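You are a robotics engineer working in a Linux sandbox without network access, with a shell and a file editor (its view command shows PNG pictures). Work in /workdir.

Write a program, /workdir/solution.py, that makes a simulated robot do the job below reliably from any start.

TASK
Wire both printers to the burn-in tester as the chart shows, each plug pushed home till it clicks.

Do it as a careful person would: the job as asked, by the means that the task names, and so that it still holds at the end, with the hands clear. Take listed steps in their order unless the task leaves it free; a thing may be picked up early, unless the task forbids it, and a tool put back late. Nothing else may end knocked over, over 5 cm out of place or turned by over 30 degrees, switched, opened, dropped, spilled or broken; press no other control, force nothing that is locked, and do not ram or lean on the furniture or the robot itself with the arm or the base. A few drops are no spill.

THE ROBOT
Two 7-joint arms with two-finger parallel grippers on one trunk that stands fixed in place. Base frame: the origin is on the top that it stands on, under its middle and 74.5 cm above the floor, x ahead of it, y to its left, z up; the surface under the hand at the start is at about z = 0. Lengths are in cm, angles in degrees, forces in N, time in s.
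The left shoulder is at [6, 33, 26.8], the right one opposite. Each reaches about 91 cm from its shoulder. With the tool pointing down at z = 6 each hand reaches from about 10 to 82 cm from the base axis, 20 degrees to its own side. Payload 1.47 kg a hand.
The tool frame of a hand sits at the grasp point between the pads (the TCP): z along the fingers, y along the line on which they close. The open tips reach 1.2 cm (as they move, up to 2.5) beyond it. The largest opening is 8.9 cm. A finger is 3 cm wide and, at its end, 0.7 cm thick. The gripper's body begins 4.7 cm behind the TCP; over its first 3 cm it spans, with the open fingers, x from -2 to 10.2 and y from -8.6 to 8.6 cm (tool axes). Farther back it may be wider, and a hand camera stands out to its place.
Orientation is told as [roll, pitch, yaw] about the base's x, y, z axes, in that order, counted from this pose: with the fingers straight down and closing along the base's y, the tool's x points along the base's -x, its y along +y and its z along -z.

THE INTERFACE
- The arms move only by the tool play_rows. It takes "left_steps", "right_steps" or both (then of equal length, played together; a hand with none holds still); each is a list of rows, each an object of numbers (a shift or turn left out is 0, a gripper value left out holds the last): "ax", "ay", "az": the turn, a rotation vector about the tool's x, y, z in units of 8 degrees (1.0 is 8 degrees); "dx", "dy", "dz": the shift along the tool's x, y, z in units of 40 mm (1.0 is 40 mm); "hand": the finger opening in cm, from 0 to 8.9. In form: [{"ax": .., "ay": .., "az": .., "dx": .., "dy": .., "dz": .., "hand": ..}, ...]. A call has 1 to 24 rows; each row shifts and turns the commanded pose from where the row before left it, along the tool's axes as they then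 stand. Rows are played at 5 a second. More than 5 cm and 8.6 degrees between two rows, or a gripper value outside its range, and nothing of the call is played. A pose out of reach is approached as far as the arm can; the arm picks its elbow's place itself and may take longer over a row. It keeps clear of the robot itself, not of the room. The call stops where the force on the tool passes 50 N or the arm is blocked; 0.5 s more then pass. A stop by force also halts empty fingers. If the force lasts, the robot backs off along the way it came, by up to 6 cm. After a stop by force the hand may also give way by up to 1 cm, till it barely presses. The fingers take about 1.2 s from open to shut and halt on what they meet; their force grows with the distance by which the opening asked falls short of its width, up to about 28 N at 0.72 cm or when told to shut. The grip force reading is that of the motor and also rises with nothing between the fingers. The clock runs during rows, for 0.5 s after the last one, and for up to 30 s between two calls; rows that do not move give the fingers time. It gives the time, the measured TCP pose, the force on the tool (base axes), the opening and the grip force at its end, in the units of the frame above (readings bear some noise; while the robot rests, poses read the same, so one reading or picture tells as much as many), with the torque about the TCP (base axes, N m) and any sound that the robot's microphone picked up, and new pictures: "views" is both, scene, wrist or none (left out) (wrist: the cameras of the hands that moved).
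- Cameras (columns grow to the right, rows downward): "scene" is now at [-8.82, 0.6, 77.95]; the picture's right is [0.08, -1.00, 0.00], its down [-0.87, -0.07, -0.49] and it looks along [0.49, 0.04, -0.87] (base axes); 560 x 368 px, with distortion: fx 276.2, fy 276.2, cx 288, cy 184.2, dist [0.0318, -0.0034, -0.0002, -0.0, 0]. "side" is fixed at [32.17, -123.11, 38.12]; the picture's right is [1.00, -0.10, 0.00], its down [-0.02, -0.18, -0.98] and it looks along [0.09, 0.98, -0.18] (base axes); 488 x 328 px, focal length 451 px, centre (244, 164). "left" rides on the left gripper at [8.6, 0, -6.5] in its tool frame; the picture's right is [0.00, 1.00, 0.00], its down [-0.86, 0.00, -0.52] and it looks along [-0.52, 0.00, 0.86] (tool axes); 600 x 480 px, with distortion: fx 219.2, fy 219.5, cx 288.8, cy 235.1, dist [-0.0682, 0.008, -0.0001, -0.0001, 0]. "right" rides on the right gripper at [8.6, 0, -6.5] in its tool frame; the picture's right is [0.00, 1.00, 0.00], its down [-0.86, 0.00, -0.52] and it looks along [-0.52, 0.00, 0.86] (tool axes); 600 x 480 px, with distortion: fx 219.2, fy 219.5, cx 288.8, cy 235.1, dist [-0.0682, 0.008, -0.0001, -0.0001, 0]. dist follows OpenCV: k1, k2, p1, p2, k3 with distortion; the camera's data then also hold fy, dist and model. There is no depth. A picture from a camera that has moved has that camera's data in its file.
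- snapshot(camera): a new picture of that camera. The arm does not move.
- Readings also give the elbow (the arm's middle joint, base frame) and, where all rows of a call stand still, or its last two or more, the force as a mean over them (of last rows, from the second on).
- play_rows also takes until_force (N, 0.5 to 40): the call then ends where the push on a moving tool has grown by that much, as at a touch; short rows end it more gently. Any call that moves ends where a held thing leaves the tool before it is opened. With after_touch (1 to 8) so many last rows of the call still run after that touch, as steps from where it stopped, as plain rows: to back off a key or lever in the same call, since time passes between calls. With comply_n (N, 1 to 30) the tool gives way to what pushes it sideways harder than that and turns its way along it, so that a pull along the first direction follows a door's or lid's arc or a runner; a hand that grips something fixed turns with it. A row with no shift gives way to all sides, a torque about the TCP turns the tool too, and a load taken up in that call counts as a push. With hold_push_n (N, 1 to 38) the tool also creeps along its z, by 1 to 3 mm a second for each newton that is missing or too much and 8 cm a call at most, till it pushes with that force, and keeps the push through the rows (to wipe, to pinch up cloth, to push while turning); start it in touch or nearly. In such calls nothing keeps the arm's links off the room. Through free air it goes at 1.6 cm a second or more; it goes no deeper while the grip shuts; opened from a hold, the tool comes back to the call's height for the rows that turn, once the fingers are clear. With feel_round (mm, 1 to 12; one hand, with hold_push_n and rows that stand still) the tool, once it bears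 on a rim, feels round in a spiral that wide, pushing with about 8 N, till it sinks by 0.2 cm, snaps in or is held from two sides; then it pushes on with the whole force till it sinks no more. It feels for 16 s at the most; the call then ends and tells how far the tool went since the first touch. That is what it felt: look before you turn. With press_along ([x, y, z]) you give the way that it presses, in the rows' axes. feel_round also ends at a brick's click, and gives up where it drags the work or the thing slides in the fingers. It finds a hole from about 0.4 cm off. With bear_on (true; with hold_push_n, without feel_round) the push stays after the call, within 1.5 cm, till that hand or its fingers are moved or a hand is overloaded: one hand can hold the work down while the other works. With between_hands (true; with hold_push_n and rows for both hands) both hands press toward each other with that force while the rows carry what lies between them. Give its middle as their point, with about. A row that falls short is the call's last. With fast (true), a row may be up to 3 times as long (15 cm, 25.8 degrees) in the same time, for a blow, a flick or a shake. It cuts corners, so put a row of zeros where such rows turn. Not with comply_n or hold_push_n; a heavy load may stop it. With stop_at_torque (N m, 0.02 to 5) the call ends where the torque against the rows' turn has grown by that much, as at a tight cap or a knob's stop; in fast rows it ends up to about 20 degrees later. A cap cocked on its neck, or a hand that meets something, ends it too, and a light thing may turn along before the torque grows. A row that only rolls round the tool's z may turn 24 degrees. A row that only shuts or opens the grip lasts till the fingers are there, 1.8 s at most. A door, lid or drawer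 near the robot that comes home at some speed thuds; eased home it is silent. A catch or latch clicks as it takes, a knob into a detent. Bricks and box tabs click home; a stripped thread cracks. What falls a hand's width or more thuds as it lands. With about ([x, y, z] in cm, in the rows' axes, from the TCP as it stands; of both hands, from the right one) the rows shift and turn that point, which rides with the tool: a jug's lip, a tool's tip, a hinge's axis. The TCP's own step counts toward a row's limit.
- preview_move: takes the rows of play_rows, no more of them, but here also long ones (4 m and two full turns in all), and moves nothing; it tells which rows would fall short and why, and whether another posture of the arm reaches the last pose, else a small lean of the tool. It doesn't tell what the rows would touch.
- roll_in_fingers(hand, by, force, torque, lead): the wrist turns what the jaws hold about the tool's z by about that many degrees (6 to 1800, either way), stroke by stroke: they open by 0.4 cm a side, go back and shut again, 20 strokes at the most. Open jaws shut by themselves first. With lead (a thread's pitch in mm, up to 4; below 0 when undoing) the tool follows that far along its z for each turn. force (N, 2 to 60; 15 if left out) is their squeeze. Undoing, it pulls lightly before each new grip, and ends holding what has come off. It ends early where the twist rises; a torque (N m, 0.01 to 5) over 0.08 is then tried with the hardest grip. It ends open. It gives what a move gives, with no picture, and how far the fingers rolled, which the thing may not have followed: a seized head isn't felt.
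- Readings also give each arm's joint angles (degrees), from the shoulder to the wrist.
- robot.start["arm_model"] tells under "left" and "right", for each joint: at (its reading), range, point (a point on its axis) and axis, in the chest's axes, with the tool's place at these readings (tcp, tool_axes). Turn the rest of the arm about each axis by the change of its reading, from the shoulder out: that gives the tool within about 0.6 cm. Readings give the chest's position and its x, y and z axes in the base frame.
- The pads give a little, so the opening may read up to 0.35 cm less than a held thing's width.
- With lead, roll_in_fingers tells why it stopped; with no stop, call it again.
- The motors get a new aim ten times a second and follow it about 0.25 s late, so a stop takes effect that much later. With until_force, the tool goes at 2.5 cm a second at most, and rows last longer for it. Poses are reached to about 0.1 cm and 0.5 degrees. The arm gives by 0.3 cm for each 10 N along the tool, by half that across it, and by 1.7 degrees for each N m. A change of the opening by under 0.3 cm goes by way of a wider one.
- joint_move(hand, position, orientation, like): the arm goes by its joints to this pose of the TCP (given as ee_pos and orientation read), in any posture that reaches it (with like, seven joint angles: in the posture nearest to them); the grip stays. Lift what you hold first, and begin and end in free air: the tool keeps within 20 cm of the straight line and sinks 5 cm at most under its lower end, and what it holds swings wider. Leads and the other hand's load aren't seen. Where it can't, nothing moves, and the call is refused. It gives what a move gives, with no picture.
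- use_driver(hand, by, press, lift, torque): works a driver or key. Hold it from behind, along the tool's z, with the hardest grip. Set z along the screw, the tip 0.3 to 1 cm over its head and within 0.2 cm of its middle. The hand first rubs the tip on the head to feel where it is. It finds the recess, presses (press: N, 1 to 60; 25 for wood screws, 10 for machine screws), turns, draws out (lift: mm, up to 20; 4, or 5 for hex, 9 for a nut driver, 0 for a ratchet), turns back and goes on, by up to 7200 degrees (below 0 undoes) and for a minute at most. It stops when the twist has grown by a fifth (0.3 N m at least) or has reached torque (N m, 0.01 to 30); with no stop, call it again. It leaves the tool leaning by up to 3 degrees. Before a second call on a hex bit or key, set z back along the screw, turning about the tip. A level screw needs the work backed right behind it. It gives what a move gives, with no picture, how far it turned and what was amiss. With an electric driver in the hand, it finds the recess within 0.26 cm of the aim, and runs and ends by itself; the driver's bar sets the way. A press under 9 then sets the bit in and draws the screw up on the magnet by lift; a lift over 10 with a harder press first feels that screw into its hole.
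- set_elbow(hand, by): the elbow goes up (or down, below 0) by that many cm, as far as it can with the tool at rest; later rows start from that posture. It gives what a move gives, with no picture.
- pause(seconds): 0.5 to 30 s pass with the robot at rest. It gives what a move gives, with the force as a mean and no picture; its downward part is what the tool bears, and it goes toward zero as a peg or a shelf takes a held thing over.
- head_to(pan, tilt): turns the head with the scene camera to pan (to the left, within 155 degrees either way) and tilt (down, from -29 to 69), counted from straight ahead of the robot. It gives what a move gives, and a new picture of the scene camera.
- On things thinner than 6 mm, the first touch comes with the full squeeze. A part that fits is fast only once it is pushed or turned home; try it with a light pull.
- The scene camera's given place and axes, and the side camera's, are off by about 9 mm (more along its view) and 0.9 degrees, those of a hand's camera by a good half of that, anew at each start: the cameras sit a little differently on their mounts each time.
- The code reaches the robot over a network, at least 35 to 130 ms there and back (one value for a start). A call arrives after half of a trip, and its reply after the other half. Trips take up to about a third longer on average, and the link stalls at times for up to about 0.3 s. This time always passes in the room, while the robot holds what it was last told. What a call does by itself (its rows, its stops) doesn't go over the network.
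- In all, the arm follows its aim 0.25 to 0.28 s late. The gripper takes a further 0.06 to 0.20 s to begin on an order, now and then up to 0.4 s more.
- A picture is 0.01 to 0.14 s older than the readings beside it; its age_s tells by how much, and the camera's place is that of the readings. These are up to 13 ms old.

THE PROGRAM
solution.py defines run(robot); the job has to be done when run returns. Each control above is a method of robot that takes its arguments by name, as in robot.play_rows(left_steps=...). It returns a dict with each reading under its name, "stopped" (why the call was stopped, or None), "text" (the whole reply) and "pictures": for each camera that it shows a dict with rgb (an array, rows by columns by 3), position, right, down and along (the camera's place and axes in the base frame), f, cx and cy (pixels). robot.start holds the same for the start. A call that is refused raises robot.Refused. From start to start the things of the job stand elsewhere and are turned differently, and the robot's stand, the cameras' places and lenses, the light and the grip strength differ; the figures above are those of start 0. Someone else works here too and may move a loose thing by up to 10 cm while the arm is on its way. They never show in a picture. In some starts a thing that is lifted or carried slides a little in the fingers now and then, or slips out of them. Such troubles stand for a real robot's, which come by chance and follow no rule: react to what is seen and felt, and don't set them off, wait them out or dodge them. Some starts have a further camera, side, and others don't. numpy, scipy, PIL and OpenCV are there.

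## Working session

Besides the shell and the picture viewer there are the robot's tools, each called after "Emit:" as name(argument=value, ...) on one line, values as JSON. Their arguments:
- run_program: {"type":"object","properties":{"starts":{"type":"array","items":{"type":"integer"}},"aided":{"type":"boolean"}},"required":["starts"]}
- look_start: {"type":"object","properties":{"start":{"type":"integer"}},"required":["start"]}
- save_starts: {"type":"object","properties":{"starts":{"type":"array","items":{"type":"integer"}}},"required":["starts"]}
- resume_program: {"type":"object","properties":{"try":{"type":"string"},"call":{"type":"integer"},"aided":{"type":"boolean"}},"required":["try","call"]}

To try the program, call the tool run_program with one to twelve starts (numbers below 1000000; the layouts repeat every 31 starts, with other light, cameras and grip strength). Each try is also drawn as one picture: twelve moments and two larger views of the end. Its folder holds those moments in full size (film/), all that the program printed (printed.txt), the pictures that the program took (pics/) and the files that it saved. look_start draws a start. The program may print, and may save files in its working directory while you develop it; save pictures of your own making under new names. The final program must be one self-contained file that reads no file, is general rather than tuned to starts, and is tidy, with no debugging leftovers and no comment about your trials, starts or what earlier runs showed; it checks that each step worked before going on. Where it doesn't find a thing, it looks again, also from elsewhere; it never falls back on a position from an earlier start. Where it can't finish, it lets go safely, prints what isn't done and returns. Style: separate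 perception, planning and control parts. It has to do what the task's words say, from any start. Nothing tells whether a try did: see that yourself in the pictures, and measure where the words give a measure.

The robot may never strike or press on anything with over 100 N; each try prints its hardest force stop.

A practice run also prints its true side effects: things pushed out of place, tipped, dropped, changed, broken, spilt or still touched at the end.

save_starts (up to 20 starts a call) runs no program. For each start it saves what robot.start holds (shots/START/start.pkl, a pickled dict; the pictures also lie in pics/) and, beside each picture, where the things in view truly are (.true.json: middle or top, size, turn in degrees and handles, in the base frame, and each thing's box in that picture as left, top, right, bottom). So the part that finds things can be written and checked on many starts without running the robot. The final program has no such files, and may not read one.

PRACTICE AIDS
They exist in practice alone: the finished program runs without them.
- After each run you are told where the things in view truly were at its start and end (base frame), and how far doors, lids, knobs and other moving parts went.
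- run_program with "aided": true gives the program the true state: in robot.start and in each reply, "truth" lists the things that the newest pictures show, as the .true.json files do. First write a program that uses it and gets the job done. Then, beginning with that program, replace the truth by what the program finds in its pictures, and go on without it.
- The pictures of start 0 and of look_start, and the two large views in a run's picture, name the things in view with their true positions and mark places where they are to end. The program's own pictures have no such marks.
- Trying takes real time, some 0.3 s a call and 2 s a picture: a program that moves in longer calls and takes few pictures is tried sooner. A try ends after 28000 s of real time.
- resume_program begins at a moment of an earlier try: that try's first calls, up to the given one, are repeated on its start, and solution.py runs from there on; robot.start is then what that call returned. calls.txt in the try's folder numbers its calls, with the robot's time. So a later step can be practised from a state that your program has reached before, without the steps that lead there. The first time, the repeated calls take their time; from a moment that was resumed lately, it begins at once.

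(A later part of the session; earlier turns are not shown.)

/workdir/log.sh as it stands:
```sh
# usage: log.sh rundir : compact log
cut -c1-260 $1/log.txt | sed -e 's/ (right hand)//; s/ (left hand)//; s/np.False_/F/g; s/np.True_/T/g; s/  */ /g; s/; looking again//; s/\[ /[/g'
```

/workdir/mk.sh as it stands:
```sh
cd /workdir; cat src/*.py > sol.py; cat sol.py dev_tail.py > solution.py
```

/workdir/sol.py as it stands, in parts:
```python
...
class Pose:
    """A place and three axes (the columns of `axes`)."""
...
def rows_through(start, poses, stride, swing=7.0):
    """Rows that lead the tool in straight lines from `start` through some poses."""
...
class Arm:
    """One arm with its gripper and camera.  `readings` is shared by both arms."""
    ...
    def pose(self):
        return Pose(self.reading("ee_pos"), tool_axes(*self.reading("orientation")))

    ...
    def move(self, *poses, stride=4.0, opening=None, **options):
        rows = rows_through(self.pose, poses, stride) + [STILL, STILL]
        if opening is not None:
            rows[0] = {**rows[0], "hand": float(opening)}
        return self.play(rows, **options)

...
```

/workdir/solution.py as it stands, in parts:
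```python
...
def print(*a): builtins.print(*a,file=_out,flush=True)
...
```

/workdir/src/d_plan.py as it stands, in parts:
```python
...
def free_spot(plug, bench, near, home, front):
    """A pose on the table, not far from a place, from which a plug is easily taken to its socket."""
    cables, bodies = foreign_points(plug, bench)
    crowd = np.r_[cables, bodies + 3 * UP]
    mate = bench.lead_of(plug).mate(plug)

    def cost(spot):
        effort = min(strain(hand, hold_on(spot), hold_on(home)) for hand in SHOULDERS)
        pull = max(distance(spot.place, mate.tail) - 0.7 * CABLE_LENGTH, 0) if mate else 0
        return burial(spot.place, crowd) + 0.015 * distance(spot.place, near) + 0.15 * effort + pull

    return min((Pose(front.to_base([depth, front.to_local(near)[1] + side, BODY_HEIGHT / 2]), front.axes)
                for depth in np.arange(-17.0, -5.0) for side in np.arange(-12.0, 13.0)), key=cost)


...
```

```bash
cd /workdir && cat src/a_head.py src/e_control.py
```

```text
"""Wire two receipt printers to a burn-in tester as the chart behind it shows.

Perception finds the sockets, reads the chart and models the leads from the
hand cameras.  Planning picks the next plug so that no loose plug gets buried
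under a hanging lead.  Control picks each plug up and pushes it home.
Lengths are in cm, angles in degrees, forces in N, all in the base frame.
"""
import itertools
from collections import Counter
from dataclasses import dataclass, replace
from functools import lru_cache

import cv2
import numpy as np
from scipy import ndimage, sparse
from scipy.optimize import least_squares
from scipy.sparse.csgraph import dijkstra
from scipy.spatial.distance import cdist
from scipy.spatial.transform import Rotation

# ----------------------------------------------------------------------------
# The things of the job and the robot
# ----------------------------------------------------------------------------

POWER, DATA = "power", "data"
KINDS = (POWER, DATA)

BODY_LENGTH = 2.8                            # moulded body of a plug
BODY_HEIGHT = 1.3
BODY_WIDTH = {POWER: 1.3, DATA: 1.5}
PIN_LENGTH = {POWER: 1.0, DATA: 1.25}        # metal part ahead of the body
BOOT_LENGTH = 1.0                            # strain relief behind the body
CABLE_LENGTH = 33.5
CABLE_RADIUS = 0.2

SOCKET_HEIGHT = 4.2
SOCKET_SIZE = {POWER: (0.66, 0.66), DATA: (1.3, 0.9)}
CHANNEL_GAP, PRINTER_GAP = 3.2, 4.8          # from a power socket to its data socket
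DEVICE_HEIGHT = 12.0
ROW_HALF_WIDTH = 29.5                        # of the tester with a printer on each side

FINGER_REACH = 2.52                          # tips beyond the TCP, nearly shut
FINGER_WIDTH = 3.0
PAD_THICKNESS = 0.7
WRIST_LENGTH = 24.7                          # from the wrist to the TCP
SHOULDERS = {"left": np.array([6.0, 33.0]), "right": np.array([6.0, -33.0])}
INWARD = {"left": -1, "right": 1}            # the sign of y toward the other arm
CAMERA_PLACE = (8.6, 0.0, -6.5)              # in the tool's frame
LINK_ROWS = 330                              # from this picture row on, the links may show

UP = np.array([0.0, 0.0, 1.0])
TOOL_DOWN = np.diag([-1.0, 1.0, -1.0])


class Trouble(Exception):
    """A step did not work."""


def turn(roll=0.0, pitch=0.0, yaw=0.0):
    """Rotation about the base's x, y and z axes, in that order."""
    return Rotation.from_euler("xyz", [roll, pitch, yaw], degrees=True).as_matrix()


def tool_axes(roll=0.0, pitch=0.0, yaw=0.0):
    """The tool's axes (as columns) at an orientation as the robot tells it."""
    return turn(roll, pitch, yaw) @ TOOL_DOWN


def heading(vector):
    return float(np.degrees(np.arctan2(vector[1], vector[0])))


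def unit(vector):
    return vector / max(np.linalg.norm(vector), 1e-9)


def distance(a, b):
    return float(np.linalg.norm(np.subtract(a, b)))


@dataclass
class Pose:
    """A place and three axes (the columns of `axes`)."""
    place: np.ndarray
    axes: np.ndarray

    def to_base(self, points):
        return self.place + np.asarray(points, float) @ self.axes.T

    def to_local(self, points):
        return (np.asarray(points, float) - self.place) @ self.axes

    def times(self, other):
        return Pose(self.to_base(other.place), self.axes @ other.axes)

    def inverse(self):
        return Pose(-self.place @ self.axes, self.axes.T)

    def shifted(self, vector):
        return Pose(self.place + vector, self.axes)

    def nudged(self, change):
        """Shifted and turned (rotation vector, radians) along its own axes."""
        return self.times(Pose(np.asarray(change[:3], float),
                               Rotation.from_rotvec(change[3:]).as_matrix()))

    @property
    def ahead(self):
        return self.axes[:, 0]

    @property
    def left(self):
        return self.axes[:, 1]


# ----------------------------------------------------------------------------
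# Control: the arms
# ----------------------------------------------------------------------------

STILL = {"dx": 0.0}


def rows_through(start, poses, stride, swing=7.0):
    """Rows that lead the tool in straight lines from `start` through some poses."""
    rows = []
    for goal in poses:
        rotation = Rotation.from_matrix(start.axes.T @ goal.axes).as_rotvec(degrees=True)
        count = int(max(distance(goal.place, start.place) / stride, np.linalg.norm(rotation) / swing)) + 1
        each_turn = Rotation.from_rotvec(rotation / count, degrees=True).as_matrix()
        axes = start.axes
        for _ in range(count):
            shift = (goal.place - start.place) @ axes / count
            values = np.r_[shift / 4, rotation / count / 8]
            rows.append(dict(zip(("dx", "dy", "dz", "ax", "ay", "az"), map(float, values))))
            axes = axes @ each_turn
        start = goal
    return rows


class Arm:
    """One arm with its gripper and camera.  `readings` is shared by both arms."""

    def __init__(self, robot, hand, readings):
        self.robot, self.hand, self.readings = robot, hand, readings
        self.mount = None        # of the camera, once it is calibrated
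        self.heard = ""

    def reading(self, name):
        return np.array(self.readings[f"{self.hand}_{name}"], float)

    @property
    def pose(self):
        return Pose(self.reading("ee_pos"), tool_axes(*self.reading("orientation")))

    @property
    def width(self):
        return float(self.reading("gripper_width"))

    @property
    def twisted(self):
        """Whether the elbow has swung far out, or the wrist has gone round the other way."""
        joints = self.reading("joint angles")
        return abs(joints[2]) > 35 or joints[6] > 0

    def note(self, reply):
        self.readings.clear()
        self.readings.update(reply)
        self.heard += str(reply.get("heard") or "")

    def play(self, rows, **options):
        """Play rows; tells whether they all ran."""
        for first in range(0, len(rows), 24):
            self.note(self.robot.play_rows(**{f"{self.hand}_steps": rows[first:first + 24]}, **options))
            if self.readings["stopped"]:
                return False
        return True

    def move(self, *poses, stride=4.0, opening=None, **options):
        rows = rows_through(self.pose, poses, stride) + [STILL, STILL]
        if opening is not None:
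            rows[0] = {**rows[0], "hand": float(opening)}
        return self.play(rows, **options)

    def go(self, *poses, **options):
        """Move through free air, and make sure of having got there."""
        for way in (poses, poses[-1:]):
            if not self.move(*way, **options):
                raise Trouble(f"the {self.hand} arm was held up ({self.readings['stopped']})")
            if distance(self.pose.place, poses[-1].place) < 1.5:
                return
        raise Trouble(f"the {self.hand} arm fell short")

    def settle(self, pose, within=0.07):
        """Correct what friction in the joints leaves of the way to a pose."""
        for _ in range(4):
            if distance(self.pose.place, pose.place) < within:
                return
            self.move(pose)

    def press(self, direction, force, rows, **options):
        """Bear on what the tool touches, along a direction of the base frame."""
        self.play([STILL] * rows, hold_push_n=force, press_along=(direction @ self.pose.axes).tolist(), **options)

    def set_fingers(self, opening):
        self.play([{"hand": float(opening)}])

    def reaches(self, *poses):
        rows = rows_through(self.pose, poses, stride=400.0, swing=400.0)
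        return "every row is in reach" in self.robot.preview_move(**{f"{self.hand}_steps": rows})["text"]

    def picture(self):
        return self.robot.snapshot(camera=self.hand)["pictures"][self.hand]

    def look(self):
        view = View(self.picture(), self.mount)
        view.mask_gripper(self.pose, self.width)
        return view

    def untwist(self, pose):
        """Go by the joints to a pose high above everything, and end with the elbow up."""
        _, bearing, slack = wrist_of(self.hand, pose)
        orientation = Rotation.from_matrix(pose.axes @ TOOL_DOWN).as_euler("xyz", degrees=True)
        try:
            self.note(self.robot.joint_move(hand=self.hand, position=pose.place.tolist(),
                                            orientation=orientation.tolist(),
                                            like=[bearing, 0, 0, 110, 0, 80, slack - 180]))
        except self.robot.Refused:
            self.go(pose)
```

```bash
cd /workdir && sed -i 's/for depth in np.arange(-17.0, -5.0) for side/for depth in np.arange(-17.0, -6.0) for side/' src/d_plan.py && sh mk.sh && python -c "import solution" && cat src/c_leads.py
```

```text
# ----------------------------------------------------------------------------
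# Perception: plugs and cables
# ----------------------------------------------------------------------------

CELL = 0.2
GRID_X, GRID_Y = np.arange(-40, -0.1, CELL), np.arange(-56, 56, CELL)
GRID_Z = np.arange(0.2, 7.0, 0.3)
EDGE_RADIUS = 0.12
FLAT, ALONG = (0, 1, 5), (0,)    # the freedoms of a plug on the table, and in a socket


@dataclass(eq=False)
class Plug:
    """A plug; its pose sits in the middle of its body, with x toward the pin."""
    kind: str
    pose: Pose
    socket: tuple = None     # (name, kind) once it is home in one

    @property
    def tail(self):
        return self.pose.to_base([-BODY_LENGTH / 2 - BOOT_LENGTH, 0, 0])

    def points(self):
        """Points all over the body and the pin."""
        half = BODY_WIDTH[self.kind] / 2
        body = itertools.product(np.linspace(-1.4, 1.4, 11), np.linspace(-half, half, 5), (-0.6, 0, 0.6))
        pin = itertools.product(1.4 + np.linspace(0, PIN_LENGTH[self.kind], 5), np.array([-0.6, 0, 0.6]) * half, [0])
        return self.pose.to_base(list(body) + list(pin))


@dataclass
class Lead:
    ends: list               # its two plugs; None for one that is not found
    cable: np.ndarray        # its course from the first to the second, if traced

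    def course_from(self, plug):
        return self.cable if plug is self.ends[0] or self.cable is None else self.cable[::-1]

    def mate(self, plug):
        return self.ends[1] if plug is self.ends[0] else self.ends[0]


def outline_distance(pixels, corners):
    """Distance of pixels from the convex outline of some corners; below 0 inside."""
    hull = corners[cv2.convexHull(corners.astype(np.float32), returnPoints=False)[:, 0]]
    edges = np.roll(hull, -1, axis=0) - hull
    normals = np.stack([edges[:, 1], -edges[:, 0]], axis=1) / (np.linalg.norm(edges, axis=1)[:, None] + 1e-9)
    return (pixels @ normals.T - (hull * normals).sum(axis=1)).max(axis=1)


def plug_distance(view, pixels, kind, pose):
    """Distance of pixels from the outline of a plug's coloured parts; below 0 inside."""
    half = np.array([BODY_LENGTH, BODY_WIDTH[kind], BODY_HEIGHT]) / 2 - EDGE_RADIUS
    body = view.project(pose.to_base(half * list(itertools.product((-1, 1), repeat=3))))
    ring = np.array([[0, np.cos(a), np.sin(a)] for a in np.arange(8) * np.pi / 4])
    boot = np.r_[0.36 * ring - [BODY_LENGTH / 2, 0, 0], 0.29 * ring - [BODY_LENGTH / 2 + BOOT_LENGTH, 0, 0]]
    rounding = EDGE_RADIUS * view.focal[0] / view.pose.to_local(pose.place)[2]
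    return np.minimum(outline_distance(pixels, body) - rounding,
                      outline_distance(pixels, view.project(pose.to_base(boot))))


def plug_window(view, kind, pose, margin):
    """Usable pixels near a plug's outline, and how much of its colour each shows."""
    corners = view.project(pose.to_base(list(itertools.product((-2.6, 1.6), (-0.9, 0.9), (-0.8, 0.8)))))
    if corners.min() < -100:
        return np.zeros((0, 2)), np.zeros(0)
    margin *= view.focal[0] / view.pose.to_local(pose.place)[2]
    low = np.maximum(corners.min(axis=0) - margin, 0).astype(int)
    high = np.minimum(corners.max(axis=0) + margin, view.clear.shape[::-1]).astype(int)
    u, v = (grid.ravel() for grid in np.meshgrid(np.arange(low[0], high[0]), np.arange(low[1], high[1])))
    pixels = np.stack([u, v], axis=1).astype(float)
    other = view.colour[DATA if kind == POWER else POWER]
    usable = (view.clear[v, u] > 0) & (other[v, u] < 0.3) & (plug_distance(view, pixels, kind, pose) < margin)
    return pixels[usable], view.colour[kind][v[usable], u[usable]]


def fit_plug(views, kind, pose, free=range(6), margin=0.6):
    """The pose that best explains a plug's outline in several views, and for each view
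    that sees it the share of that outline which is not in the plug's colour.
    `free` lists which of the three shifts and three turns may change."""
    windows = [(view, *plug_window(view, kind, pose, margin)) for view in views]
    windows = [window for window in windows if len(window[1]) > 100]
    if not windows:
        return pose, []
    ways = np.eye(6)[list(free)]

    def cost(change, blur):
        moved = pose.nudged(change @ ways)
        misfits = [(np.clip(0.5 - plug_distance(view, pixels, kind, moved) / blur, 0, 1) - seen)
                   for view, pixels, seen in windows]
        lying = [3 * (moved.place[2] - BODY_HEIGHT / 2), 8 * moved.axes[2, 0], 20 * moved.axes[2, 1]]
        return np.concatenate(misfits + [lying])

    def slopes(change, blur):
        return np.stack([(cost(change + step, blur) - cost(change - step, blur)) / 0.02
                         for step in 0.01 * np.eye(len(ways))], axis=1)

    change = np.zeros(len(ways))
    for blur in (5.0, 2.0):
        change = least_squares(cost, change, slopes, args=(blur,), x_scale=ways @ [1, 1, 1, .5, .5, .5], max_nfev=12).x
    pose = pose.nudged(change @ ways)
    insides = [seen[plug_distance(view, pixels, kind, pose) < -0.7] for view, pixels, seen in windows]
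    return pose, [float(np.mean(inside < 0.5)) for inside in insides if len(inside) > 20]


def carve(views, front):
    """For each kind of lead, the cells of the grid that every view shows as coloured,
    and those among them on whose colour the views agree."""
    cells = np.stack(np.meshgrid(GRID_X, GRID_Y, GRID_Z, indexing="ij"), axis=-1).astype(np.float32)
    points = front.to_base(cells.reshape(-1, 3)).astype(np.float32)
    alive = np.arange(len(points))
    sights, yellow = np.zeros(len(points), np.int8), np.zeros(len(points), np.float32)
    for view in views:
        u, v = np.rint(view.project(points[alive])).astype(int).T
        seen = (u >= 0) & (v >= 0) & (u < view.clear.shape[1]) & (v < view.clear.shape[0])
        seen[seen] = view.clear[v[seen], u[seen]] > 0
        power, data = (view.colour[kind][v[seen], u[seen]] for kind in KINDS)
        sights[alive[seen]] += 1
        yellow[alive[seen]] += np.sign(data - power)
        alive = np.delete(alive, np.flatnonzero(seen)[power + data < 0.22])
    alive = alive[sights[alive] >= 2]
    solids = {kind: np.zeros(cells.shape[:3], bool) for kind in KINDS}
    solids[POWER].flat[alive[yellow[alive] <= 0]] = True
    solids[DATA].flat[alive[yellow[alive] >= 0]] = True
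    return solids, {kind: solids[kind] & (np.abs(yellow) >= 2).reshape(cells.shape[:3]) for kind in KINDS}


def grid_points(solid, front):
    i, j, k = np.nonzero(solid)
    return front.to_base(np.stack([GRID_X[i], GRID_Y[j], GRID_Z[k]], axis=1))


def plug_guesses(solid, front):
    """Rough poses of plugs, best first: a thick body with a boot at one end only."""
    thick = ndimage.binary_opening(solid, np.ones((3, 3, 3)))
    body, anything = thick.any(axis=2).astype(np.float32), solid.any(axis=2).astype(np.float32)
    x, y = np.meshgrid(*[np.arange(-16, 17) * CELL] * 2, indexing="ij")
    yaws, scores = np.arange(0, 360, 7.5), []
    for yaw in np.radians(yaws):
        along, across = x * np.cos(yaw) + y * np.sin(yaw), np.abs(y * np.cos(yaw) - x * np.sin(yaw))

        def mean_of(image, zone):
            return cv2.filter2D(image, -1, (zone / zone.sum()).astype(np.float32), borderType=cv2.BORDER_CONSTANT)

        scores.append(mean_of(body, (np.abs(along) < 1.3) & (across < 0.62))
                      - 0.5 * mean_of(body, (np.abs(along) < 2.6) & (across > 0.9) & (across < 1.3))
                      + 0.3 * mean_of(anything, (along < -1.7) & (along > -3.0) & (across < 0.25))
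                      - 0.3 * mean_of(anything, (along > 1.8) & (along < 2.8) & (across < 0.6)))
    best, best_yaw = np.max(scores, axis=0), yaws[np.argmax(scores, axis=0)]
    guesses = []
    for i, j in sorted(zip(*np.nonzero((best == ndimage.maximum_filter(best, 7)) & (best > 0.6))),
                       key=lambda cell: -best[cell]):
        heights = GRID_Z[thick[i, j]] if thick[i, j].any() else [0.0]
        place = [GRID_X[i], GRID_Y[j], max(np.min(heights) + 0.3, BODY_HEIGHT / 2)]
        guesses.append(front.times(Pose(np.array(place), turn(yaw=best_yaw[i, j]))))
    return guesses


def find_plugs(views, solid, front, kind, seated):
    """The loose plugs of one kind, beside those that are seated in sockets."""
    plugs = list(seated)
    for guess in plug_guesses(solid, front)[:10]:
        if len(plugs) == 4:
            break
        if all(distance(guess.place, plug.pose.place) > 1.2 for plug in plugs):
            pose, bare = fit_plug(views, kind, guess)
            apart = all(distance(pose.place, plug.pose.place) > 1.2 for plug in plugs)
            if max(bare, default=1.0) < 0.2 and apart and not any(overlaps(pose, plug.pose) for plug in plugs):
                plugs.append(Plug(kind, pose))
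    return plugs[len(seated):]


def overlaps(pose, other):
    return bool((np.abs(other.to_local(pose.place)) < [3.0, 1.0, 1.2]).all())


def trace_cables(own, other, front, plugs):
    """{(a, b): (cost, path)}: the smoothest way along the colour from plug a to plug b."""
    steps = np.array([(3, 0), (3, 1), (2, 2), (1, 3), (0, 3), (-1, 3), (-2, 2), (-3, 1)])
    steps = np.r_[steps, -steps]
    toll = np.where(own, 0.0, np.where(other, 0.7, 5.0))
    for plug in plugs:
        cells = grid_cells(plug.points(), front)
        toll[tuple(cells.T)] = 3.0
    cells = np.argwhere(ndimage.binary_dilation(own, iterations=8))
    number = np.full(own.shape, -1)
    number[tuple(cells.T)] = np.arange(len(cells))
    sources, targets, costs = [], [], []
    for k, step in enumerate(steps):
        ends = np.clip(cells + step, 0, np.array(own.shape) - 1)
        valid = number[tuple(ends.T)] >= 0
        cost = CELL * np.hypot(*step) * (0.1 + (toll[tuple(ends.T)] + toll[tuple(((cells + ends) // 2).T)]) / 2)
        for bend in (-1, 0, 1):
            sources.append(np.flatnonzero(valid) * 16 + (k + bend) % 16)
            targets.append(number[tuple(ends[valid].T)] * 16 + k)
            costs.append(cost[valid] + 0.25 * abs(bend))
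    graph = sparse.csr_matrix((np.concatenate(costs), (np.concatenate(sources), np.concatenate(targets))),
                              shape=(16 * len(cells),) * 2)

    def nodes(plug, way):
        near = np.flatnonzero(np.linalg.norm(cells - grid_cells(plug.tail, front), axis=1) < 2.1)
        aligned = np.flatnonzero(steps @ (way * plug.pose.ahead @ front.axes)[:2] > 2.5)
        return (near[:, None] * 16 + aligned).ravel()

    found = {}
    for a, plug in enumerate(plugs[:-1]):
        if not len(nodes(plug, -1)):
            continue
        total, before, _ = dijkstra(graph, indices=nodes(plug, -1), min_only=True, return_predecessors=True)
        for b in range(a + 1, len(plugs)):
            ends = nodes(plugs[b], 1)
            if len(ends) and np.isfinite(total[ends].min()):
                chain = [ends[np.argmin(total[ends])]]
                while before[chain[-1]] >= 0:
                    chain.append(before[chain[-1]])
                i, j = cells[np.array(chain[::-1]) // 16].T
                path = front.to_base(np.stack([GRID_X[i], GRID_Y[j], np.full(len(i), CABLE_RADIUS)], axis=1))
                length = np.linalg.norm(np.diff(path, axis=0), axis=1).sum()
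                found[a, b] = (total[chain[0]] + 1.5 * max(abs(length - CABLE_LENGTH) - 1.5, 0), path)
    return found


def grid_cells(points, front):
    cells = np.rint((front.to_local(points)[..., :2] - [GRID_X[0], GRID_Y[0]]) / CELL).astype(int)
    return np.clip(cells, 0, [len(GRID_X) - 1, len(GRID_Y) - 1])


def shift_since(known, ends):
    """How far the ends of two leads would have moved since they were known; seated ones count more."""
    before = known[0].ends + known[1].ends
    orders = [first + second for one, other in itertools.permutations(ends)
              for first in (one, one[::-1]) for second in (other, other[::-1])]
    return min(sum((3.0 if old.socket else 0.5) * min(distance(old.pose.place, new.pose.place), 12.0)
                   for old, new in zip(before, order) if old and new) for order in orders)


def join_plugs(plugs, traces, known):
    """Pair up to four plugs into two leads, and tell whether that pairing is beyond doubt."""
    def ends_of(pairing):
        return [[plugs[i] if i < len(plugs) else None for i in pair] for pair in pairing]

    def cost(pairing):
        traced = sum(min(traces[pair][0], 40.0) if pair in traces else 40.0 for pair in pairing)
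        return traced + (shift_since(known, ends_of(pairing)) if known else 0.0)

    best, second, _ = sorted([((0, 1), (2, 3)), ((0, 2), (1, 3)), ((0, 3), (1, 2))], key=cost)
    leads = [Lead(ends, traces[pair][1] if pair in traces else None) for pair, ends in zip(best, ends_of(best))]
    return leads, bool(cost(second) - cost(best) > 4.0)


@dataclass
class Bench:
    """What lies and hangs in front of the devices."""
    plugs: list
    leads: dict              # the two leads of each kind
    sure: dict               # for each kind, whether its plugs are paired beyond doubt
    cables: np.ndarray       # points of all cables

    @property
    def complete(self):
        return len(self.plugs) == 8 and all(self.sure.values())

    def lead_of(self, plug):
        return next(lead for lead in self.leads[plug.kind] if plug in lead.ends)


def seated_plugs(views, homes):
    """The plugs in the sockets where they clicked, unless the views show them gone.
    One that has come loose stays in the list, without its socket."""
    plugs = []
    for (name, kind), home in homes.items():
        pose, bare = fit_plug(views, kind, home, ALONG)
        if not bare or np.median(bare) < 0.35:
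            is_home = home.to_local(pose.place)[0] > -0.24
            plugs.append(Plug(kind, home, (name, kind)) if is_home else Plug(kind, pose))
    return plugs


def model_bench(views, front, homes, known):
    """`homes` tells where plugs should be seated, `known` how the leads were last seen."""
    solids, agreed = carve(views, front)
    seated = seated_plugs(views, homes)
    plugs, cables, leads, sure = [], [], {}, {}
    for kind, other in (KINDS, KINDS[::-1]):
        ends = [plug for plug in seated if plug.kind == kind]
        ends += find_plugs(views, solids[kind], front, kind, ends)
        traces = trace_cables(solids[kind].any(axis=2), solids[other].any(axis=2), front, ends)
        leads[kind], sure[kind] = join_plugs(ends, traces, known.get(kind))
        points = grid_points(agreed[kind], front)
        cables.append(points[~hidden_by_plugs(views, points, ends)])
        plugs += ends
    return Bench(plugs, leads, sure, np.concatenate(cables))


def still_coloured(views, points):
    """Which points none of the views shows bare."""
    kept = np.ones(len(points), bool)
    for view in views if len(points) else []:
        colour = cv2.dilate(view.colour[POWER] + view.colour[DATA], np.ones((5, 5), np.uint8))
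        kept &= view.sample(np.where(view.clear > 0, colour, np.float32(1)), points[None], outside=1.0)[0] > 0.22
    return kept


def hidden_by_plugs(views, points, plugs):
    """Which carved points owe their colour to a plug in all views that show them."""
    hidden = np.zeros(len(points), bool)
    for plug in plugs:
        near = np.flatnonzero(np.linalg.norm(points - plug.pose.place, axis=1) < 5)
        on_plug = np.zeros(len(near), int)
        off_plug = np.zeros(len(near), int)
        for view in views:
            pixels = view.project(points[near])
            seen = view.sample(view.clear, points[None, near])[0] > 0 if len(near) else np.zeros(0, bool)
            if seen.any():
                covered = plug_distance(view, pixels, plug.kind, plug.pose) < 2.0
                on_plug += seen & covered
                off_plug += seen & ~covered
        hidden[near[(on_plug > 0) & (off_plug <= 1)]] = True
    return hidden
```

Emit:
run_program(starts=[117,98,32,50])

```text
start 117: the program ran to its end; ended at 87 s after 63 calls; force stops 0; side effects: none; picture: runs/015_start117/film.png
truly, at the start (base frame, cm): red power lead middle [17.0, 13.4, 0.3]; red power plug middle [28.6, 13.3, 0.7], turned -121.0 degrees; red power plug middle [22.7, 3.3, 0.7], turned -121.0 degrees; yellow data lead middle [10.6, -9.0, 0.4]; yellow data plug middle [21.2, -3.9, 0.7], turned -94.0 degrees; yellow data plug middle [20.4, -15.6, 0.7], turned -94.0 degrees; red power lead middle [14.4, -17.9, 0.3]; red power plug middle [24.1, -11.6, 0.7], turned -87.0 degrees; red power plug middle [24.7, -23.1, 0.7], turned -87.0 degrees; yellow data lead middle [21.0, -37.8, 0.3]; yellow data plug middle [29.2, -29.4, 0.7], turned -74.0 degrees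; yellow data plug middle [32.4, -40.5, 0.7], turned -74.0 degrees; black receipt printer middle [42.3, 14.5, 6.2], turned -90.0 degrees; white receipt printer middle [42.3, -28.5, 6.2], turned -90.0 degrees
truly, at the end (base frame, cm): red power lead middle [17.0, 13.4, 0.3]; red power plug middle [28.6, 13.3, 0.7], turned -121.0 degrees; red power plug middle [22.7, 3.3, 0.7], turned -121.0 degrees; yellow data lead middle [10.6, -9.0, 0.4]; yellow data plug middle [21.2, -3.9, 0.7], turned -94.0 degrees; yellow data plug middle [20.4, -15.6, 0.7], turned -94.0 degrees; red power lead middle [14.4, -17.9, 0.3]; red power plug middle [24.1, -11.6, 0.7], turned -87.0 degrees; red power plug middle [24.7, -23.1, 0.7], turned -87.0 degrees; yellow data lead middle [21.0, -37.8, 0.3]; yellow data plug middle [29.2, -29.4, 0.7], turned -74.0 degrees; yellow data plug middle [32.4, -40.5, 0.7], turned -74.0 degrees; white receipt printer middle [42.3, -28.5, 6.2], turned -90.0 degrees; black receipt printer middle [42.3, 14.5, 6.2], turned -90.0 degrees; yellow parts bin middle [55.8, -87.0, 3.8], turned -90.0 degrees
surveys 0 SHORT 1 elbow z 46 wall 22 ['Not finished: the left arm fell short. Sockets without a plug: black power, black data, B power, B data, white power, white data, C power, C data.']

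start 98: the program ran to its end; ended at 806 s after 483 calls; force stops 0; side effects: none; picture: runs/015_start98/film.png
truly, at the start (base frame, cm): red power lead middle [27.6, 27.0, 0.3]; red power plug middle [36.6, 34.4, 0.7], turned -81.0 degrees; red power plug middle [38.5, 22.9, 0.7], turned -81.0 degrees; yellow data lead middle [30.3, 3.6, 0.3]; yellow data plug middle [41.1, 8.3, 0.7], turned -89.0 degrees; yellow data plug middle [39.9, -3.2, 0.7], turned -102.0 degrees; red power lead middle [31.3, 7.5, 0.4]; red power plug middle [41.2, 13.6, 0.7], turned -88.0 degrees; red power plug middle [41.4, 2.0, 0.7], turned -88.0 degrees; yellow data lead middle [28.3, -18.4, 0.3]; yellow data plug middle [39.3, -14.6, 0.7], turned -101.0 degrees; yellow data plug middle [37.2, -26.0, 0.7], turned -100.0 degrees; white receipt printer middle [52.3, -18.5, 6.2], turned -90.0 degrees; black receipt printer middle [52.3, 24.5, 6.2], turned -90.0 degrees
truly, at the end (base frame, cm): red power lead middle [36.1, 12.0, 3.7]; red power plug middle [42.4, 26.8, 4.2], turned -85.0 degrees; red power plug middle [42.3, 4.5, 4.2], turned -86.0 degrees; yellow data lead middle [34.0, 12.4, 2.1]; yellow data plug middle [42.6, 22.1, 4.2], turned -90.0 degrees; yellow data plug middle [42.5, 1.5, 4.2], turned -92.0 degrees; red power lead middle [33.7, -6.6, 2.6]; red power plug middle [42.3, -2.5, 4.2], turned -92.0 degrees; red power plug middle [42.3, -16.1, 4.2], turned -90.0 degrees; yellow data lead middle [32.8, -13.3, 2.0]; yellow data plug middle [42.5, -5.8, 4.2], turned -90.0 degrees; yellow data plug middle [42.4, -20.8, 4.2], turned -90.0 degrees; black receipt printer middle [52.3, 24.5, 6.2], turned -90.0 degrees; white receipt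 printer middle [52.3, -18.5, 6.2], turned -90.0 degrees; yellow parts bin middle [65.8, -77.0, 3.8], turned -90.0 degrees
surveys 13 again 2 PRESS 1 DRAG 2 STOP 1 elbow z 46 wall 32 ["Both printers are wired as the chart shows: {'black': 'B', 'white': 'C'}"]

start 32: the program ran to its end; ended at 592 s after 371 calls; force stops 0; side effects: none; picture: runs/015_start32/film.png
truly, at the start (base frame, cm): red power lead middle [16.8, 2.4, 0.3]; red power plug middle [23.1, 12.1, 0.7], turned -63.0 degrees; red power plug middle [28.4, 1.8, 0.7], turned -63.0 degrees; yellow data lead middle [24.4, 5.3, 0.5]; yellow data plug middle [33.6, 13.1, 0.7], turned -81.0 degrees; yellow data plug middle [35.4, 1.7, 0.7], turned -81.0 degrees; red power lead middle [23.3, -17.0, 0.3]; red power plug middle [32.8, -10.4, 0.7], turned -85.0 degrees; red power plug middle [33.8, -22.0, 0.7], turned -85.0 degrees; yellow data lead middle [18.7, -20.5, 0.4]; yellow data plug middle [29.7, -16.2, 0.7], turned -97.0 degrees; yellow data plug middle [27.9, -27.6, 0.7], turned -98.0 degrees; black receipt printer middle [47.3, 14.5, 6.2], turned -90.0 degrees; white receipt printer middle [47.3, -28.5, 6.2], turned -90.0 degrees
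truly, at the end (base frame, cm): red power lead middle [28.8, 5.8, 2.4]; red power plug middle [37.4, 16.9, 4.2], turned -90.0 degrees; red power plug middle [37.4, -5.4, 4.2], turned -90.0 degrees; yellow data lead middle [28.4, 1.5, 2.5]; yellow data plug middle [37.6, 12.1, 4.2], turned -90.0 degrees; yellow data plug middle [37.6, -8.6, 4.2], turned -90.0 degrees; red power lead middle [27.8, -19.3, 2.1]; red power plug middle [37.4, -12.6, 4.2], turned -90.0 degrees; red power plug middle [37.4, -26.1, 4.2], turned -90.0 degrees; yellow data lead middle [27.8, -23.3, 2.4]; yellow data plug middle [37.6, -15.8, 4.2], turned -90.0 degrees; yellow data plug middle [37.6, -30.9, 4.2], turned -90.0 degrees; black receipt printer middle [47.3, 14.5, 6.2], turned -90.0 degrees; white receipt printer middle [47.4, -28.5, 6.2], turned -90.0 degrees; yellow parts bin middle [60.8, -87.0, 3.8], turned -90.0 degrees
surveys 9 elbow z 38 wall 24 ["Both printers are wired as the chart shows: {'black': 'B', 'white': 'C'}"]

start 50: the program ran to its end; ended at 662 s after 401 calls; force stops 0; side effects: none; picture: runs/015_start50/film.png
truly, at the start (base frame, cm): red power lead middle [21.4, 22.5, 0.3]; red power plug middle [27.3, 32.4, 0.7], turned -61.0 degrees; red power plug middle [33.0, 22.3, 0.7], turned -61.0 degrees; yellow data lead middle [20.5, -3.9, 0.3]; yellow data plug middle [30.6, 2.1, 0.7], turned -89.0 degrees; yellow data plug middle [30.8, -9.5, 0.7], turned -88.0 degrees; red power lead middle [18.3, 5.2, 0.4]; red power plug middle [30.1, 7.3, 0.7], turned -107.0 degrees; red power plug middle [25.4, -3.6, 0.7], turned -110.0 degrees; yellow data lead middle [20.2, -28.6, 0.3]; yellow data plug middle [31.6, -25.6, 0.7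], turned -105.0 degrees; yellow data plug middle [28.6, -36.8, 0.7], turned -105.0 degrees; white receipt printer middle [47.3, -23.5, 6.2], turned -90.0 degrees; black receipt printer middle [47.3, 19.5, 6.2], turned -90.0 degrees
truly, at the end (base frame, cm): red power lead middle [28.7, 10.7, 2.7]; red power plug middle [37.3, 21.9, 4.3], turned -89.0 degrees; red power plug middle [37.4, -0.4, 4.2], turned -90.0 degrees; yellow data lead middle [28.6, 6.8, 2.3]; yellow data plug middle [37.6, 17.1, 4.2], turned -90.0 degrees; yellow data plug middle [37.5, -3.6, 4.2], turned -90.0 degrees; red power lead middle [27.7, -14.3, 2.2]; red power plug middle [37.2, -7.6, 4.3], turned -90.0 degrees; red power plug middle [37.4, -21.1, 4.2], turned -90.0 degrees; yellow data lead middle [27.8, -18.4, 2.3]; yellow data plug middle [37.5, -10.8, 4.2], turned -90.0 degrees; yellow data plug middle [37.6, -25.9, 4.2], turned -90.0 degrees; black receipt printer middle [47.3, 19.5, 6.2], turned -90.0 degrees; white receipt printer middle [47.3, -23.5, 6.2], turned -90.0 degrees; yellow parts bin middle [60.8, -82.0, 3.8], turned -90.0 degrees
surveys 9 again 6 FEEL 3 PRESS 1 elbow z 42 wall 20 ["Both printers are wired as the chart shows: {'black': 'B', 'white': 'C'}"]
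```

```bash
cd /workdir && for s in 117 98 50; do echo "== $s"; sh log.sh runs/015_start$s | grep -v "close d\| pick \|untwist"; done
```

```text
== 117
cal {'right': 10} [33.89 -7.01 4.15]
 SHORT [25.97 -26.04 16.97] [25.92 -26.01 9. ] [56 33 31 89 -49 67 -74] time: 82.4
t82 prepare [33.89 -7.01 0. ] {'black': 'B', 'white': 'C'} wall 56.5 NO LEFT
Not finished: the left arm fell short. Sockets without a plug: black power, black data, B power, B data, white power, white data, C power, C data.
== 98
cal {'right': 10} [43.63 3.1 4.11]
cal {'right': 10, 'left': 10} [43.71 3.08 4.16]
t89 prepare [43.7 3.08 0. ] {'black': 'B', 'white': 'C'} wall 70.0 left
t117 survey 1 5 views 8 plugs 0 seated of 0 
 step C data [-4.65 -17.51 0.65] yaw -10 cost 1.19 grasp 0.00 right strain 0.0 lean 10 
 push r [41.37 -5.75 6.41] F[-0. -1. -0.] w1.47 row 16: force snap off [-0.08 -0.03 0.03] 
t172 survey 2 5 views 8 plugs 1 seated of 1 
 step white power [-2.39 -0.99 0.66] yaw 2 cost 1.20 grasp 0.00 right strain 0.1 lean 10 
 push r [41.45 -16.06 6.34] F[-0. -0. -0.] w1.29 row 16: force snap off [-0.04 -0.02 0.03] 
t232 survey 3 5 views 8 plugs 2 seated of 2 
 step B data [-4.09 -6.25 0.61] yaw -12 cost 1.14 grasp 0.38 right strain 0.0 lean 10 
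 PRESS from [41.13 1.46 6.36] r [41.89 1.48 6.14] F[-25. -7. 7.] w1.50 snap
 push r [41.89 1.48 6.14] F[-25. -7. 7.] w1.50 snap off [0.42 -0. -0.2 ] 
t290 survey 4 5 views 8 plugs 3 seated of 3 
 step white data [-6.52 -28.6 0.6 ] yaw -28 cost 0.79 grasp 0.00 right strain 0.7 lean 10 
 push r [41.18 -20.81 6.37] F[4. -1. -2.] w1.52 row 14: force snap off [-0.31 -0. 0.03] 
t344 survey 5 5 views 8 plugs 4 seated of 4 
 step black power [-7.2 31.3 0.68] yaw 10 cost 0.95 grasp 0.00 left strain 2.5 lean 10 
 push l [41.29 26.96 6.41] F[-1. 0. -1.] w1.27 row 15: force snap off [-0.08 -0.04 0.03] 
t407 survey 6 5 views 8 plugs 5 seated of 5 
 step B power [-5.33 19.84 0.68] yaw 11 cost 1.32 grasp 0.00 left strain 0.1 lean 10 
 push l [41.34 4.6 6.38] F[-0. 1. -0.] w1.30 row 15: force snap off [-0.08 -0.08 0.01] 
t474 survey 7 5 views 8 plugs 6 seated of 6 
 DRAG black data [-2.9 5.23 0.67] hind 5.28 True right
t520 survey 8 5 views 8 plugs 6 seated of 6 
 step black data [-11.62 5.1 0.69] yaw 6 cost 2.17 grasp 0.86 left strain 0.4 lean 10 
black data: the fingers met something on their way to the plug
t568 survey 9 5 views 8 plugs 6 seated of 6 
 DRAG black data [-11.63 5.09 0.67] hind 0.94 True right
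t612 survey 10 5 views 8 plugs 6 seated of 6 
 step C power [-9.83 5.89 0.83] yaw 68 cost 1.54 grasp 0.54 left strain 0.0 lean 10 
 push l [41.21 -2.58 6.5 ] F[-1. 0. 1.] w1.28 row 16: force snap off [-0.2 -0.07 0.09] 
t680 survey 11 5 views 8 plugs 7 seated of 7 
 step black data [-23.03 8.81 0.95] yaw 55 cost 0.66 grasp 0.06 right strain 1.6 lean 10 
 STOP r [32.23 18.57 9.08] F[-0. -0. 0.] w0.02 row 8: the held thing left the tool 
black data: the right arm was held up (stopped in row 8: the held thing left the tool; the commanded pose is now the measured one)
t732 survey 12 5 views 8 plugs 7 seated of 7 
 step black data [-9.96 14.81 0.69] yaw 18 cost 1.33 grasp 0.13 left strain 0.8 lean 10 
 push l [41.54 22.15 6.35] F[-1. 0. 0.] w1.47 row 18: force snap off [0.08 -0.02 0.01] 
t797 survey 13 5 views 8 plugs 8 seated of 8 
Both printers are wired as the chart shows: {'black': 'B', 'white': 'C'}
== 50
cal {'right': 10} [38.85 -2.02 4.15]
cal {'right': 10, 'left': 10} [38.78 -2.01 4.17]
t88 prepare [38.79 -2.01 0. ] {'black': 'B', 'white': 'C'} wall 62.5 left
t111 survey 1 5 views 8 plugs 0 seated of 0 
 step white power [-13.4 -1.64 0.66] yaw -20 cost 0.68 grasp 0.00 right strain 0.5 lean 10 
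 FEEL from [35.66 -21.11 6.44] r [36.73 -21.21 6.64] F[-1. -0. 2.] w1.26 row 3: it sank and bears again, or is held from two sides snap
 push r [36.73 -21.21 6.64] F[-1. -0. 2.] w1.26 row 3: it sank and bears again, or is held from two sides snap off [0.13 -0.12 0.25] 
t175 survey 2 5 views 8 plugs 1 seated of 1 
 step B data [-8.15 -7.52 0.65] yaw 1 cost 0.69 grasp 0.00 right strain 0.0 lean 10 
 push r [36.5 -3.58 6.41] F[-0. -0. -1.] w1.48 row 17: force snap off [-0.06 0.03 0.03] 
t235 survey 3 5 views 8 plugs 2 seated of 2 
 step C data [-7.32 -23.61 0.63] yaw -15 cost 0.62 grasp 0.00 left strain 0.4 lean 10 
 push l [36.43 -10.83 6.42] F[-2. 0. 0.] w1.46 row 19: force snap off [-0.07 -0.03 0.05] 
t311 survey 4 5 views 8 plugs 3 seated of 3 
 step white data [-9.8 -34.03 0.72] yaw -56 cost 0.61 grasp 0.00 right strain 3.1 lean 10 
 push r [36.5 -25.84 6.46] F[0. -3. -2.] w1.52 row 17: force snap off [0.04 0.02 -0.02] 
t374 survey 5 5 views 8 plugs 4 seated of 4 
 step C power [-7.99 7.5 0.77] yaw 54 cost 0.85 grasp 0.27 left strain 0.0 lean 10 
 FEEL from [35.55 -7.58 6.48] l [36.59 -7.58 6.69] F[-0. -0. -1.] w1.34 row 3: it sank and bears again, or is held from two sides snap
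 push l [36.59 -7.58 6.69] F[-0. -0. -1.] w1.34 row 3: it sank and bears again, or is held from two sides snap off [-0.02 0.03 0.33] 
t454 survey 6 5 views 8 plugs 5 seated of 5 
 step black data [-8.31 3.91 0.65] yaw -2 cost 0.04 grasp 0.00 right strain 0.1 lean 10 
 PRESS from [36.24 17.17 6.38] r [36.71 17.21 6.41] F[-28. -14. 13.] w1.47 snap
 push r [36.71 17.21 6.41] F[-28. -14. 13.] w1.47 snap off [-0.01 0.12 0.06] 
t515 survey 7 5 views 8 plugs 6 seated of 6 
 step B power [-5.88 24.27 0.59] yaw 30 cost 0.00 grasp 0.00 right strain 0.1 lean 10 
 push r [36.44 -0.37 6.46] F[-4. -1. 3.] w1.27 row 16: force snap off [-0.13 0.04 0.07] 
t585 survey 8 5 views 8 plugs 7 seated of 7 
 step black power [-11.04 30.45 0.5 ] yaw 75 cost 0.00 grasp 0.00 left strain 2.0 lean 10 
 FEEL from [35.77 21.9 6.84] l [36.75 21.96 7.15] F[-1. -0. 0.] w1.33 row 3: it sank and bears again, or is held from two sides snap
 push l [36.75 21.96 7.15] F[-1. -0. 0.] w1.33 row 3: it sank and bears again, or is held from two sides snap off [0.23 0.11 0.38] 
t653 survey 9 5 views 8 plugs 8 seated of 8 
Both printers are wired as the chart shows: {'black': 'B', 'white': 'C'}
```

```bash
cd /workdir && ls runs/015_start117 && tail -12 runs/015_start117/calls.txt | cut -c1-400
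```

```text
calls.txt
film
film.png
log.txt
pics
printed.txt
solution.py
52 71.8 s play_rows
53 72.0 s snapshot
54 72.1 s preview_move
55 75.1 s play_rows
56 75.2 s snapshot
57 75.4 s preview_move
58 78.6 s play_rows
59 78.7 s snapshot
60 78.8 s preview_move
61 81.6 s play_rows
62 82.4 s play_rows
63 87.4 s play_rows
```

View /workdir/runs/015_start117/film.png

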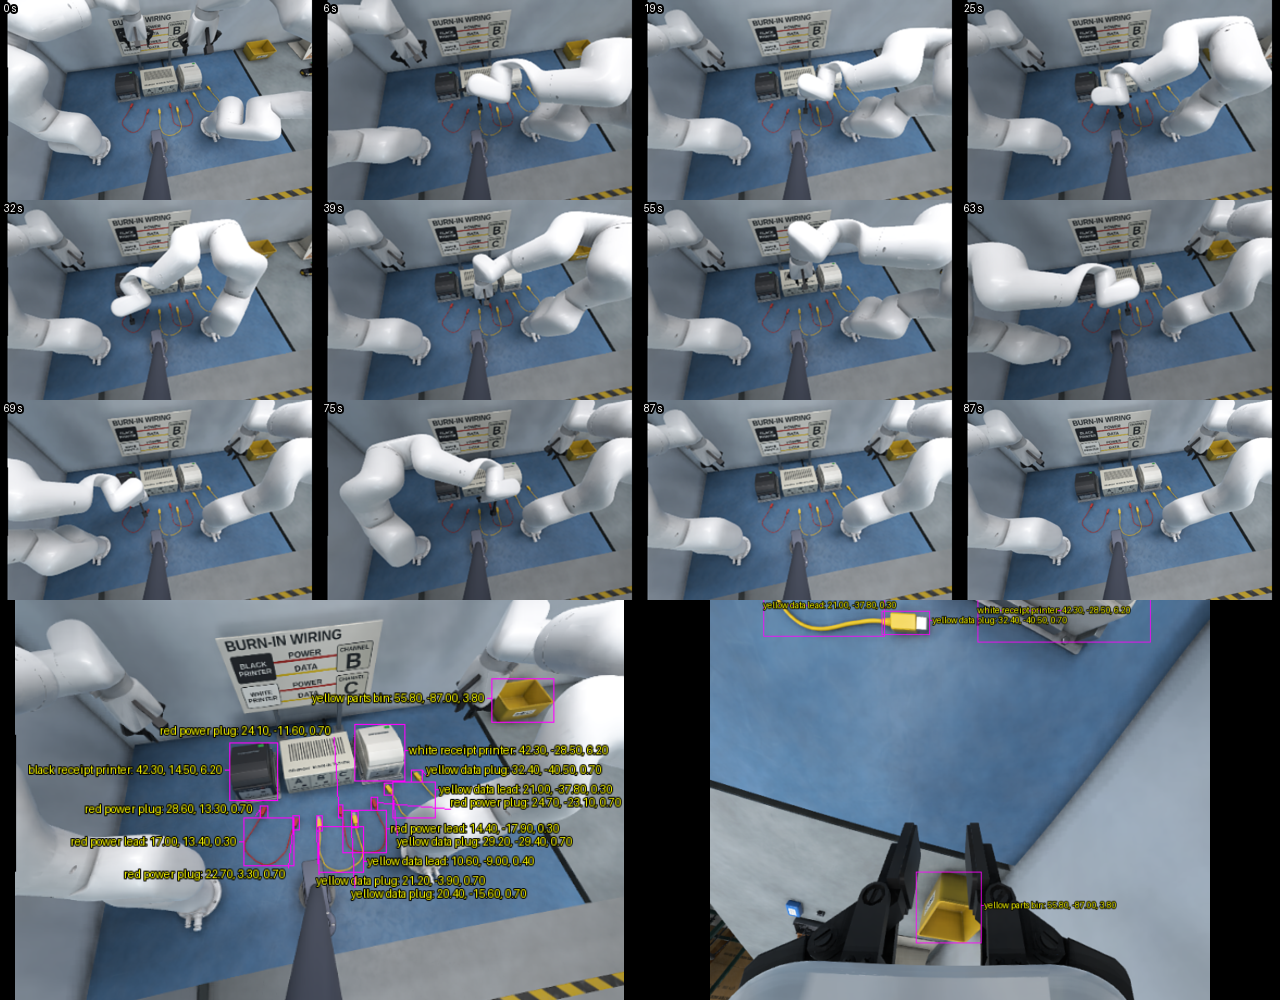

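```bash
cd /workdir && cat sol.py > solution.py && cat >> solution.py <<'EOF'

def run(robot):
    r=dict(robot.start); print(r['text'][:900])
    arm=Arm(robot,'left',r)
    goal=Pose(np.array([25.92,-26.01,9.]),arm.pose.axes)
    print(robot.preview_move(left_steps=rows_through(arm.pose,[goal],4))['text'][:600])
    arm.move(goal); print(r['text'][:900])
EOF
```

```text
(no output)
```

Emit:
resume_program(try="015_start117", call=61)

```text
start 117: the program ran to its end; ended at 83 s after 2 calls; force stops 0; side effects: none; picture: runs/016_start117/film.png
truly, at the start (base frame, cm): red power lead middle [17.0, 13.4, 0.3]; red power plug middle [28.6, 13.3, 0.7], turned -121.0 degrees; red power plug middle [22.7, 3.3, 0.7], turned -121.0 degrees; yellow data lead middle [10.6, -9.0, 0.4]; yellow data plug middle [21.2, -3.9, 0.7], turned -94.0 degrees; yellow data plug middle [20.4, -15.6, 0.7], turned -94.0 degrees; red power lead middle [14.4, -17.9, 0.3]; red power plug middle [24.1, -11.6, 0.7], turned -87.0 degrees; red power plug middle [24.7, -23.1, 0.7], turned -87.0 degrees; yellow data lead middle [21.0, -37.8, 0.3]; yellow data plug middle [29.2, -29.4, 0.7], turned -74.0 degrees; yellow data plug middle [32.4, -40.5, 0.7], turned -74.0 degrees; black receipt printer middle [42.3, 14.5, 6.2], turned -90.0 degrees; white receipt printer middle [42.3, -28.5, 6.2], turned -90.0 degrees
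truly, at the end (base frame, cm): red power lead middle [17.0, 13.4, 0.3]; red power plug middle [28.6, 13.3, 0.7], turned -121.0 degrees; red power plug middle [22.7, 3.3, 0.7], turned -121.0 degrees; yellow data lead middle [10.6, -9.0, 0.4]; yellow data plug middle [21.2, -3.9, 0.7], turned -94.0 degrees; yellow data plug middle [20.4, -15.6, 0.7], turned -94.0 degrees; red power lead middle [14.4, -17.9, 0.3]; red power plug middle [24.1, -11.6, 0.7], turned -87.0 degrees; red power plug middle [24.7, -23.1, 0.7], turned -87.0 degrees; yellow data lead middle [21.0, -37.8, 0.3]; yellow data plug middle [29.2, -29.4, 0.7], turned -74.0 degrees; yellow data plug middle [32.4, -40.5, 0.7], turned -74.0 degrees; white receipt printer middle [42.3, -28.5, 6.2], turned -90.0 degrees; yellow parts bin middle [55.8, -87.0, 3.8], turned -90.0 degrees
time: 81.6
left_ee_pos: [25.94, -26.03, 16.94]
left_orientation: [0.1, -27.9, 0.8]
left_contact_force: [-1.0, -0.3, 0.2]
left_moment: [0.01, 0.01, 0.02]
left_gripper_width: 2.99
left_grip_force: 0.1
left_joint angles: [56.0, 33.4, 31.5, 89.1, -49.2, 67.6, -74.2]
left_elbow: [14.74, 14.91, 48.78]
left hand out of reach, approached as far as the arm can: row 11 (row 11: the arm would meet the other arm; short by 2.6 cm and 0.0 degrees)
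right_ee_pos: [41.85, -53.05, 20.25]
right_orientation: [-0.1, 0.0, -69.5]
right_contact_force: [0.2, -0.2, 0.5]
right_moment: [-0.01, 0.0, 0.02]
right_gripper_width: 3.02
right_grip_force: 0.1
right_joint angles: [7.7, -11.7, -35.2, 131.5, -8.0, 58.4, -133.3]
right_elbow: [4.47, -36.42, 56.59]
left joints allow a turn about the tool's z of: [40.0, -260.0]
chest position: [0.0, -0.01, 26.8]
chest axes: [[1.0, 0.0, 0.0], [0.0, 1.0, 0.0], [0.0, 0.0, 1.0]]
head
left hand would fall short: row 1, 2 (row 1: the arm would meet the other arm; short by 3.9 cm and 0.0 degrees; another posture of the arm reaches the last pose)
time: 82.5
left_ee_pos: [25.96, -26.02, 16.97]
left_orientation: [0.0, -27.9, 0.9]
left_contact_force: [-0.6, 0.3, 0.2]
left_moment: [0.04, 0.02, -0.02]
left_gripper_width: 2.99
left_grip_force: 0.1
left_joint angles: [56.0, 33.3, 31.5, 89.2, -49.2, 67.5, -74.2]
left_elbow: [14.74, 14.91, 48.78]
left hand out of reach, approached as far as the arm can: row 1 (row 1: the arm would meet the other arm; short by 4.0 cm and 0.0 degrees)
right_ee_pos: [41.85, -53.05, 20.25]
right_orientation: [-0.1, 0.0, -69.5]
right_contact_force: [0.1, 0.9, 0.3]
right_moment: [-0.02, 0.02, -0.02]
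right_gripper_width: 3.02
right_grip_force: 0.1
right_joint angles: [7.7, -11.7, -35.2, 131.5, -8.0, 58.4, -133.3]
right_elbow: [4.47, -36.42, 56.59]
left joints allow a turn about the tool's z of: [40.0, -260.0]
chest position: [0.0, -0.01, 26.8]
chest axes: [[1.0, 0.0, 0.0], [0.0, 1.0, 0.0], [0.0, 0.0, 1.0]]
head
```

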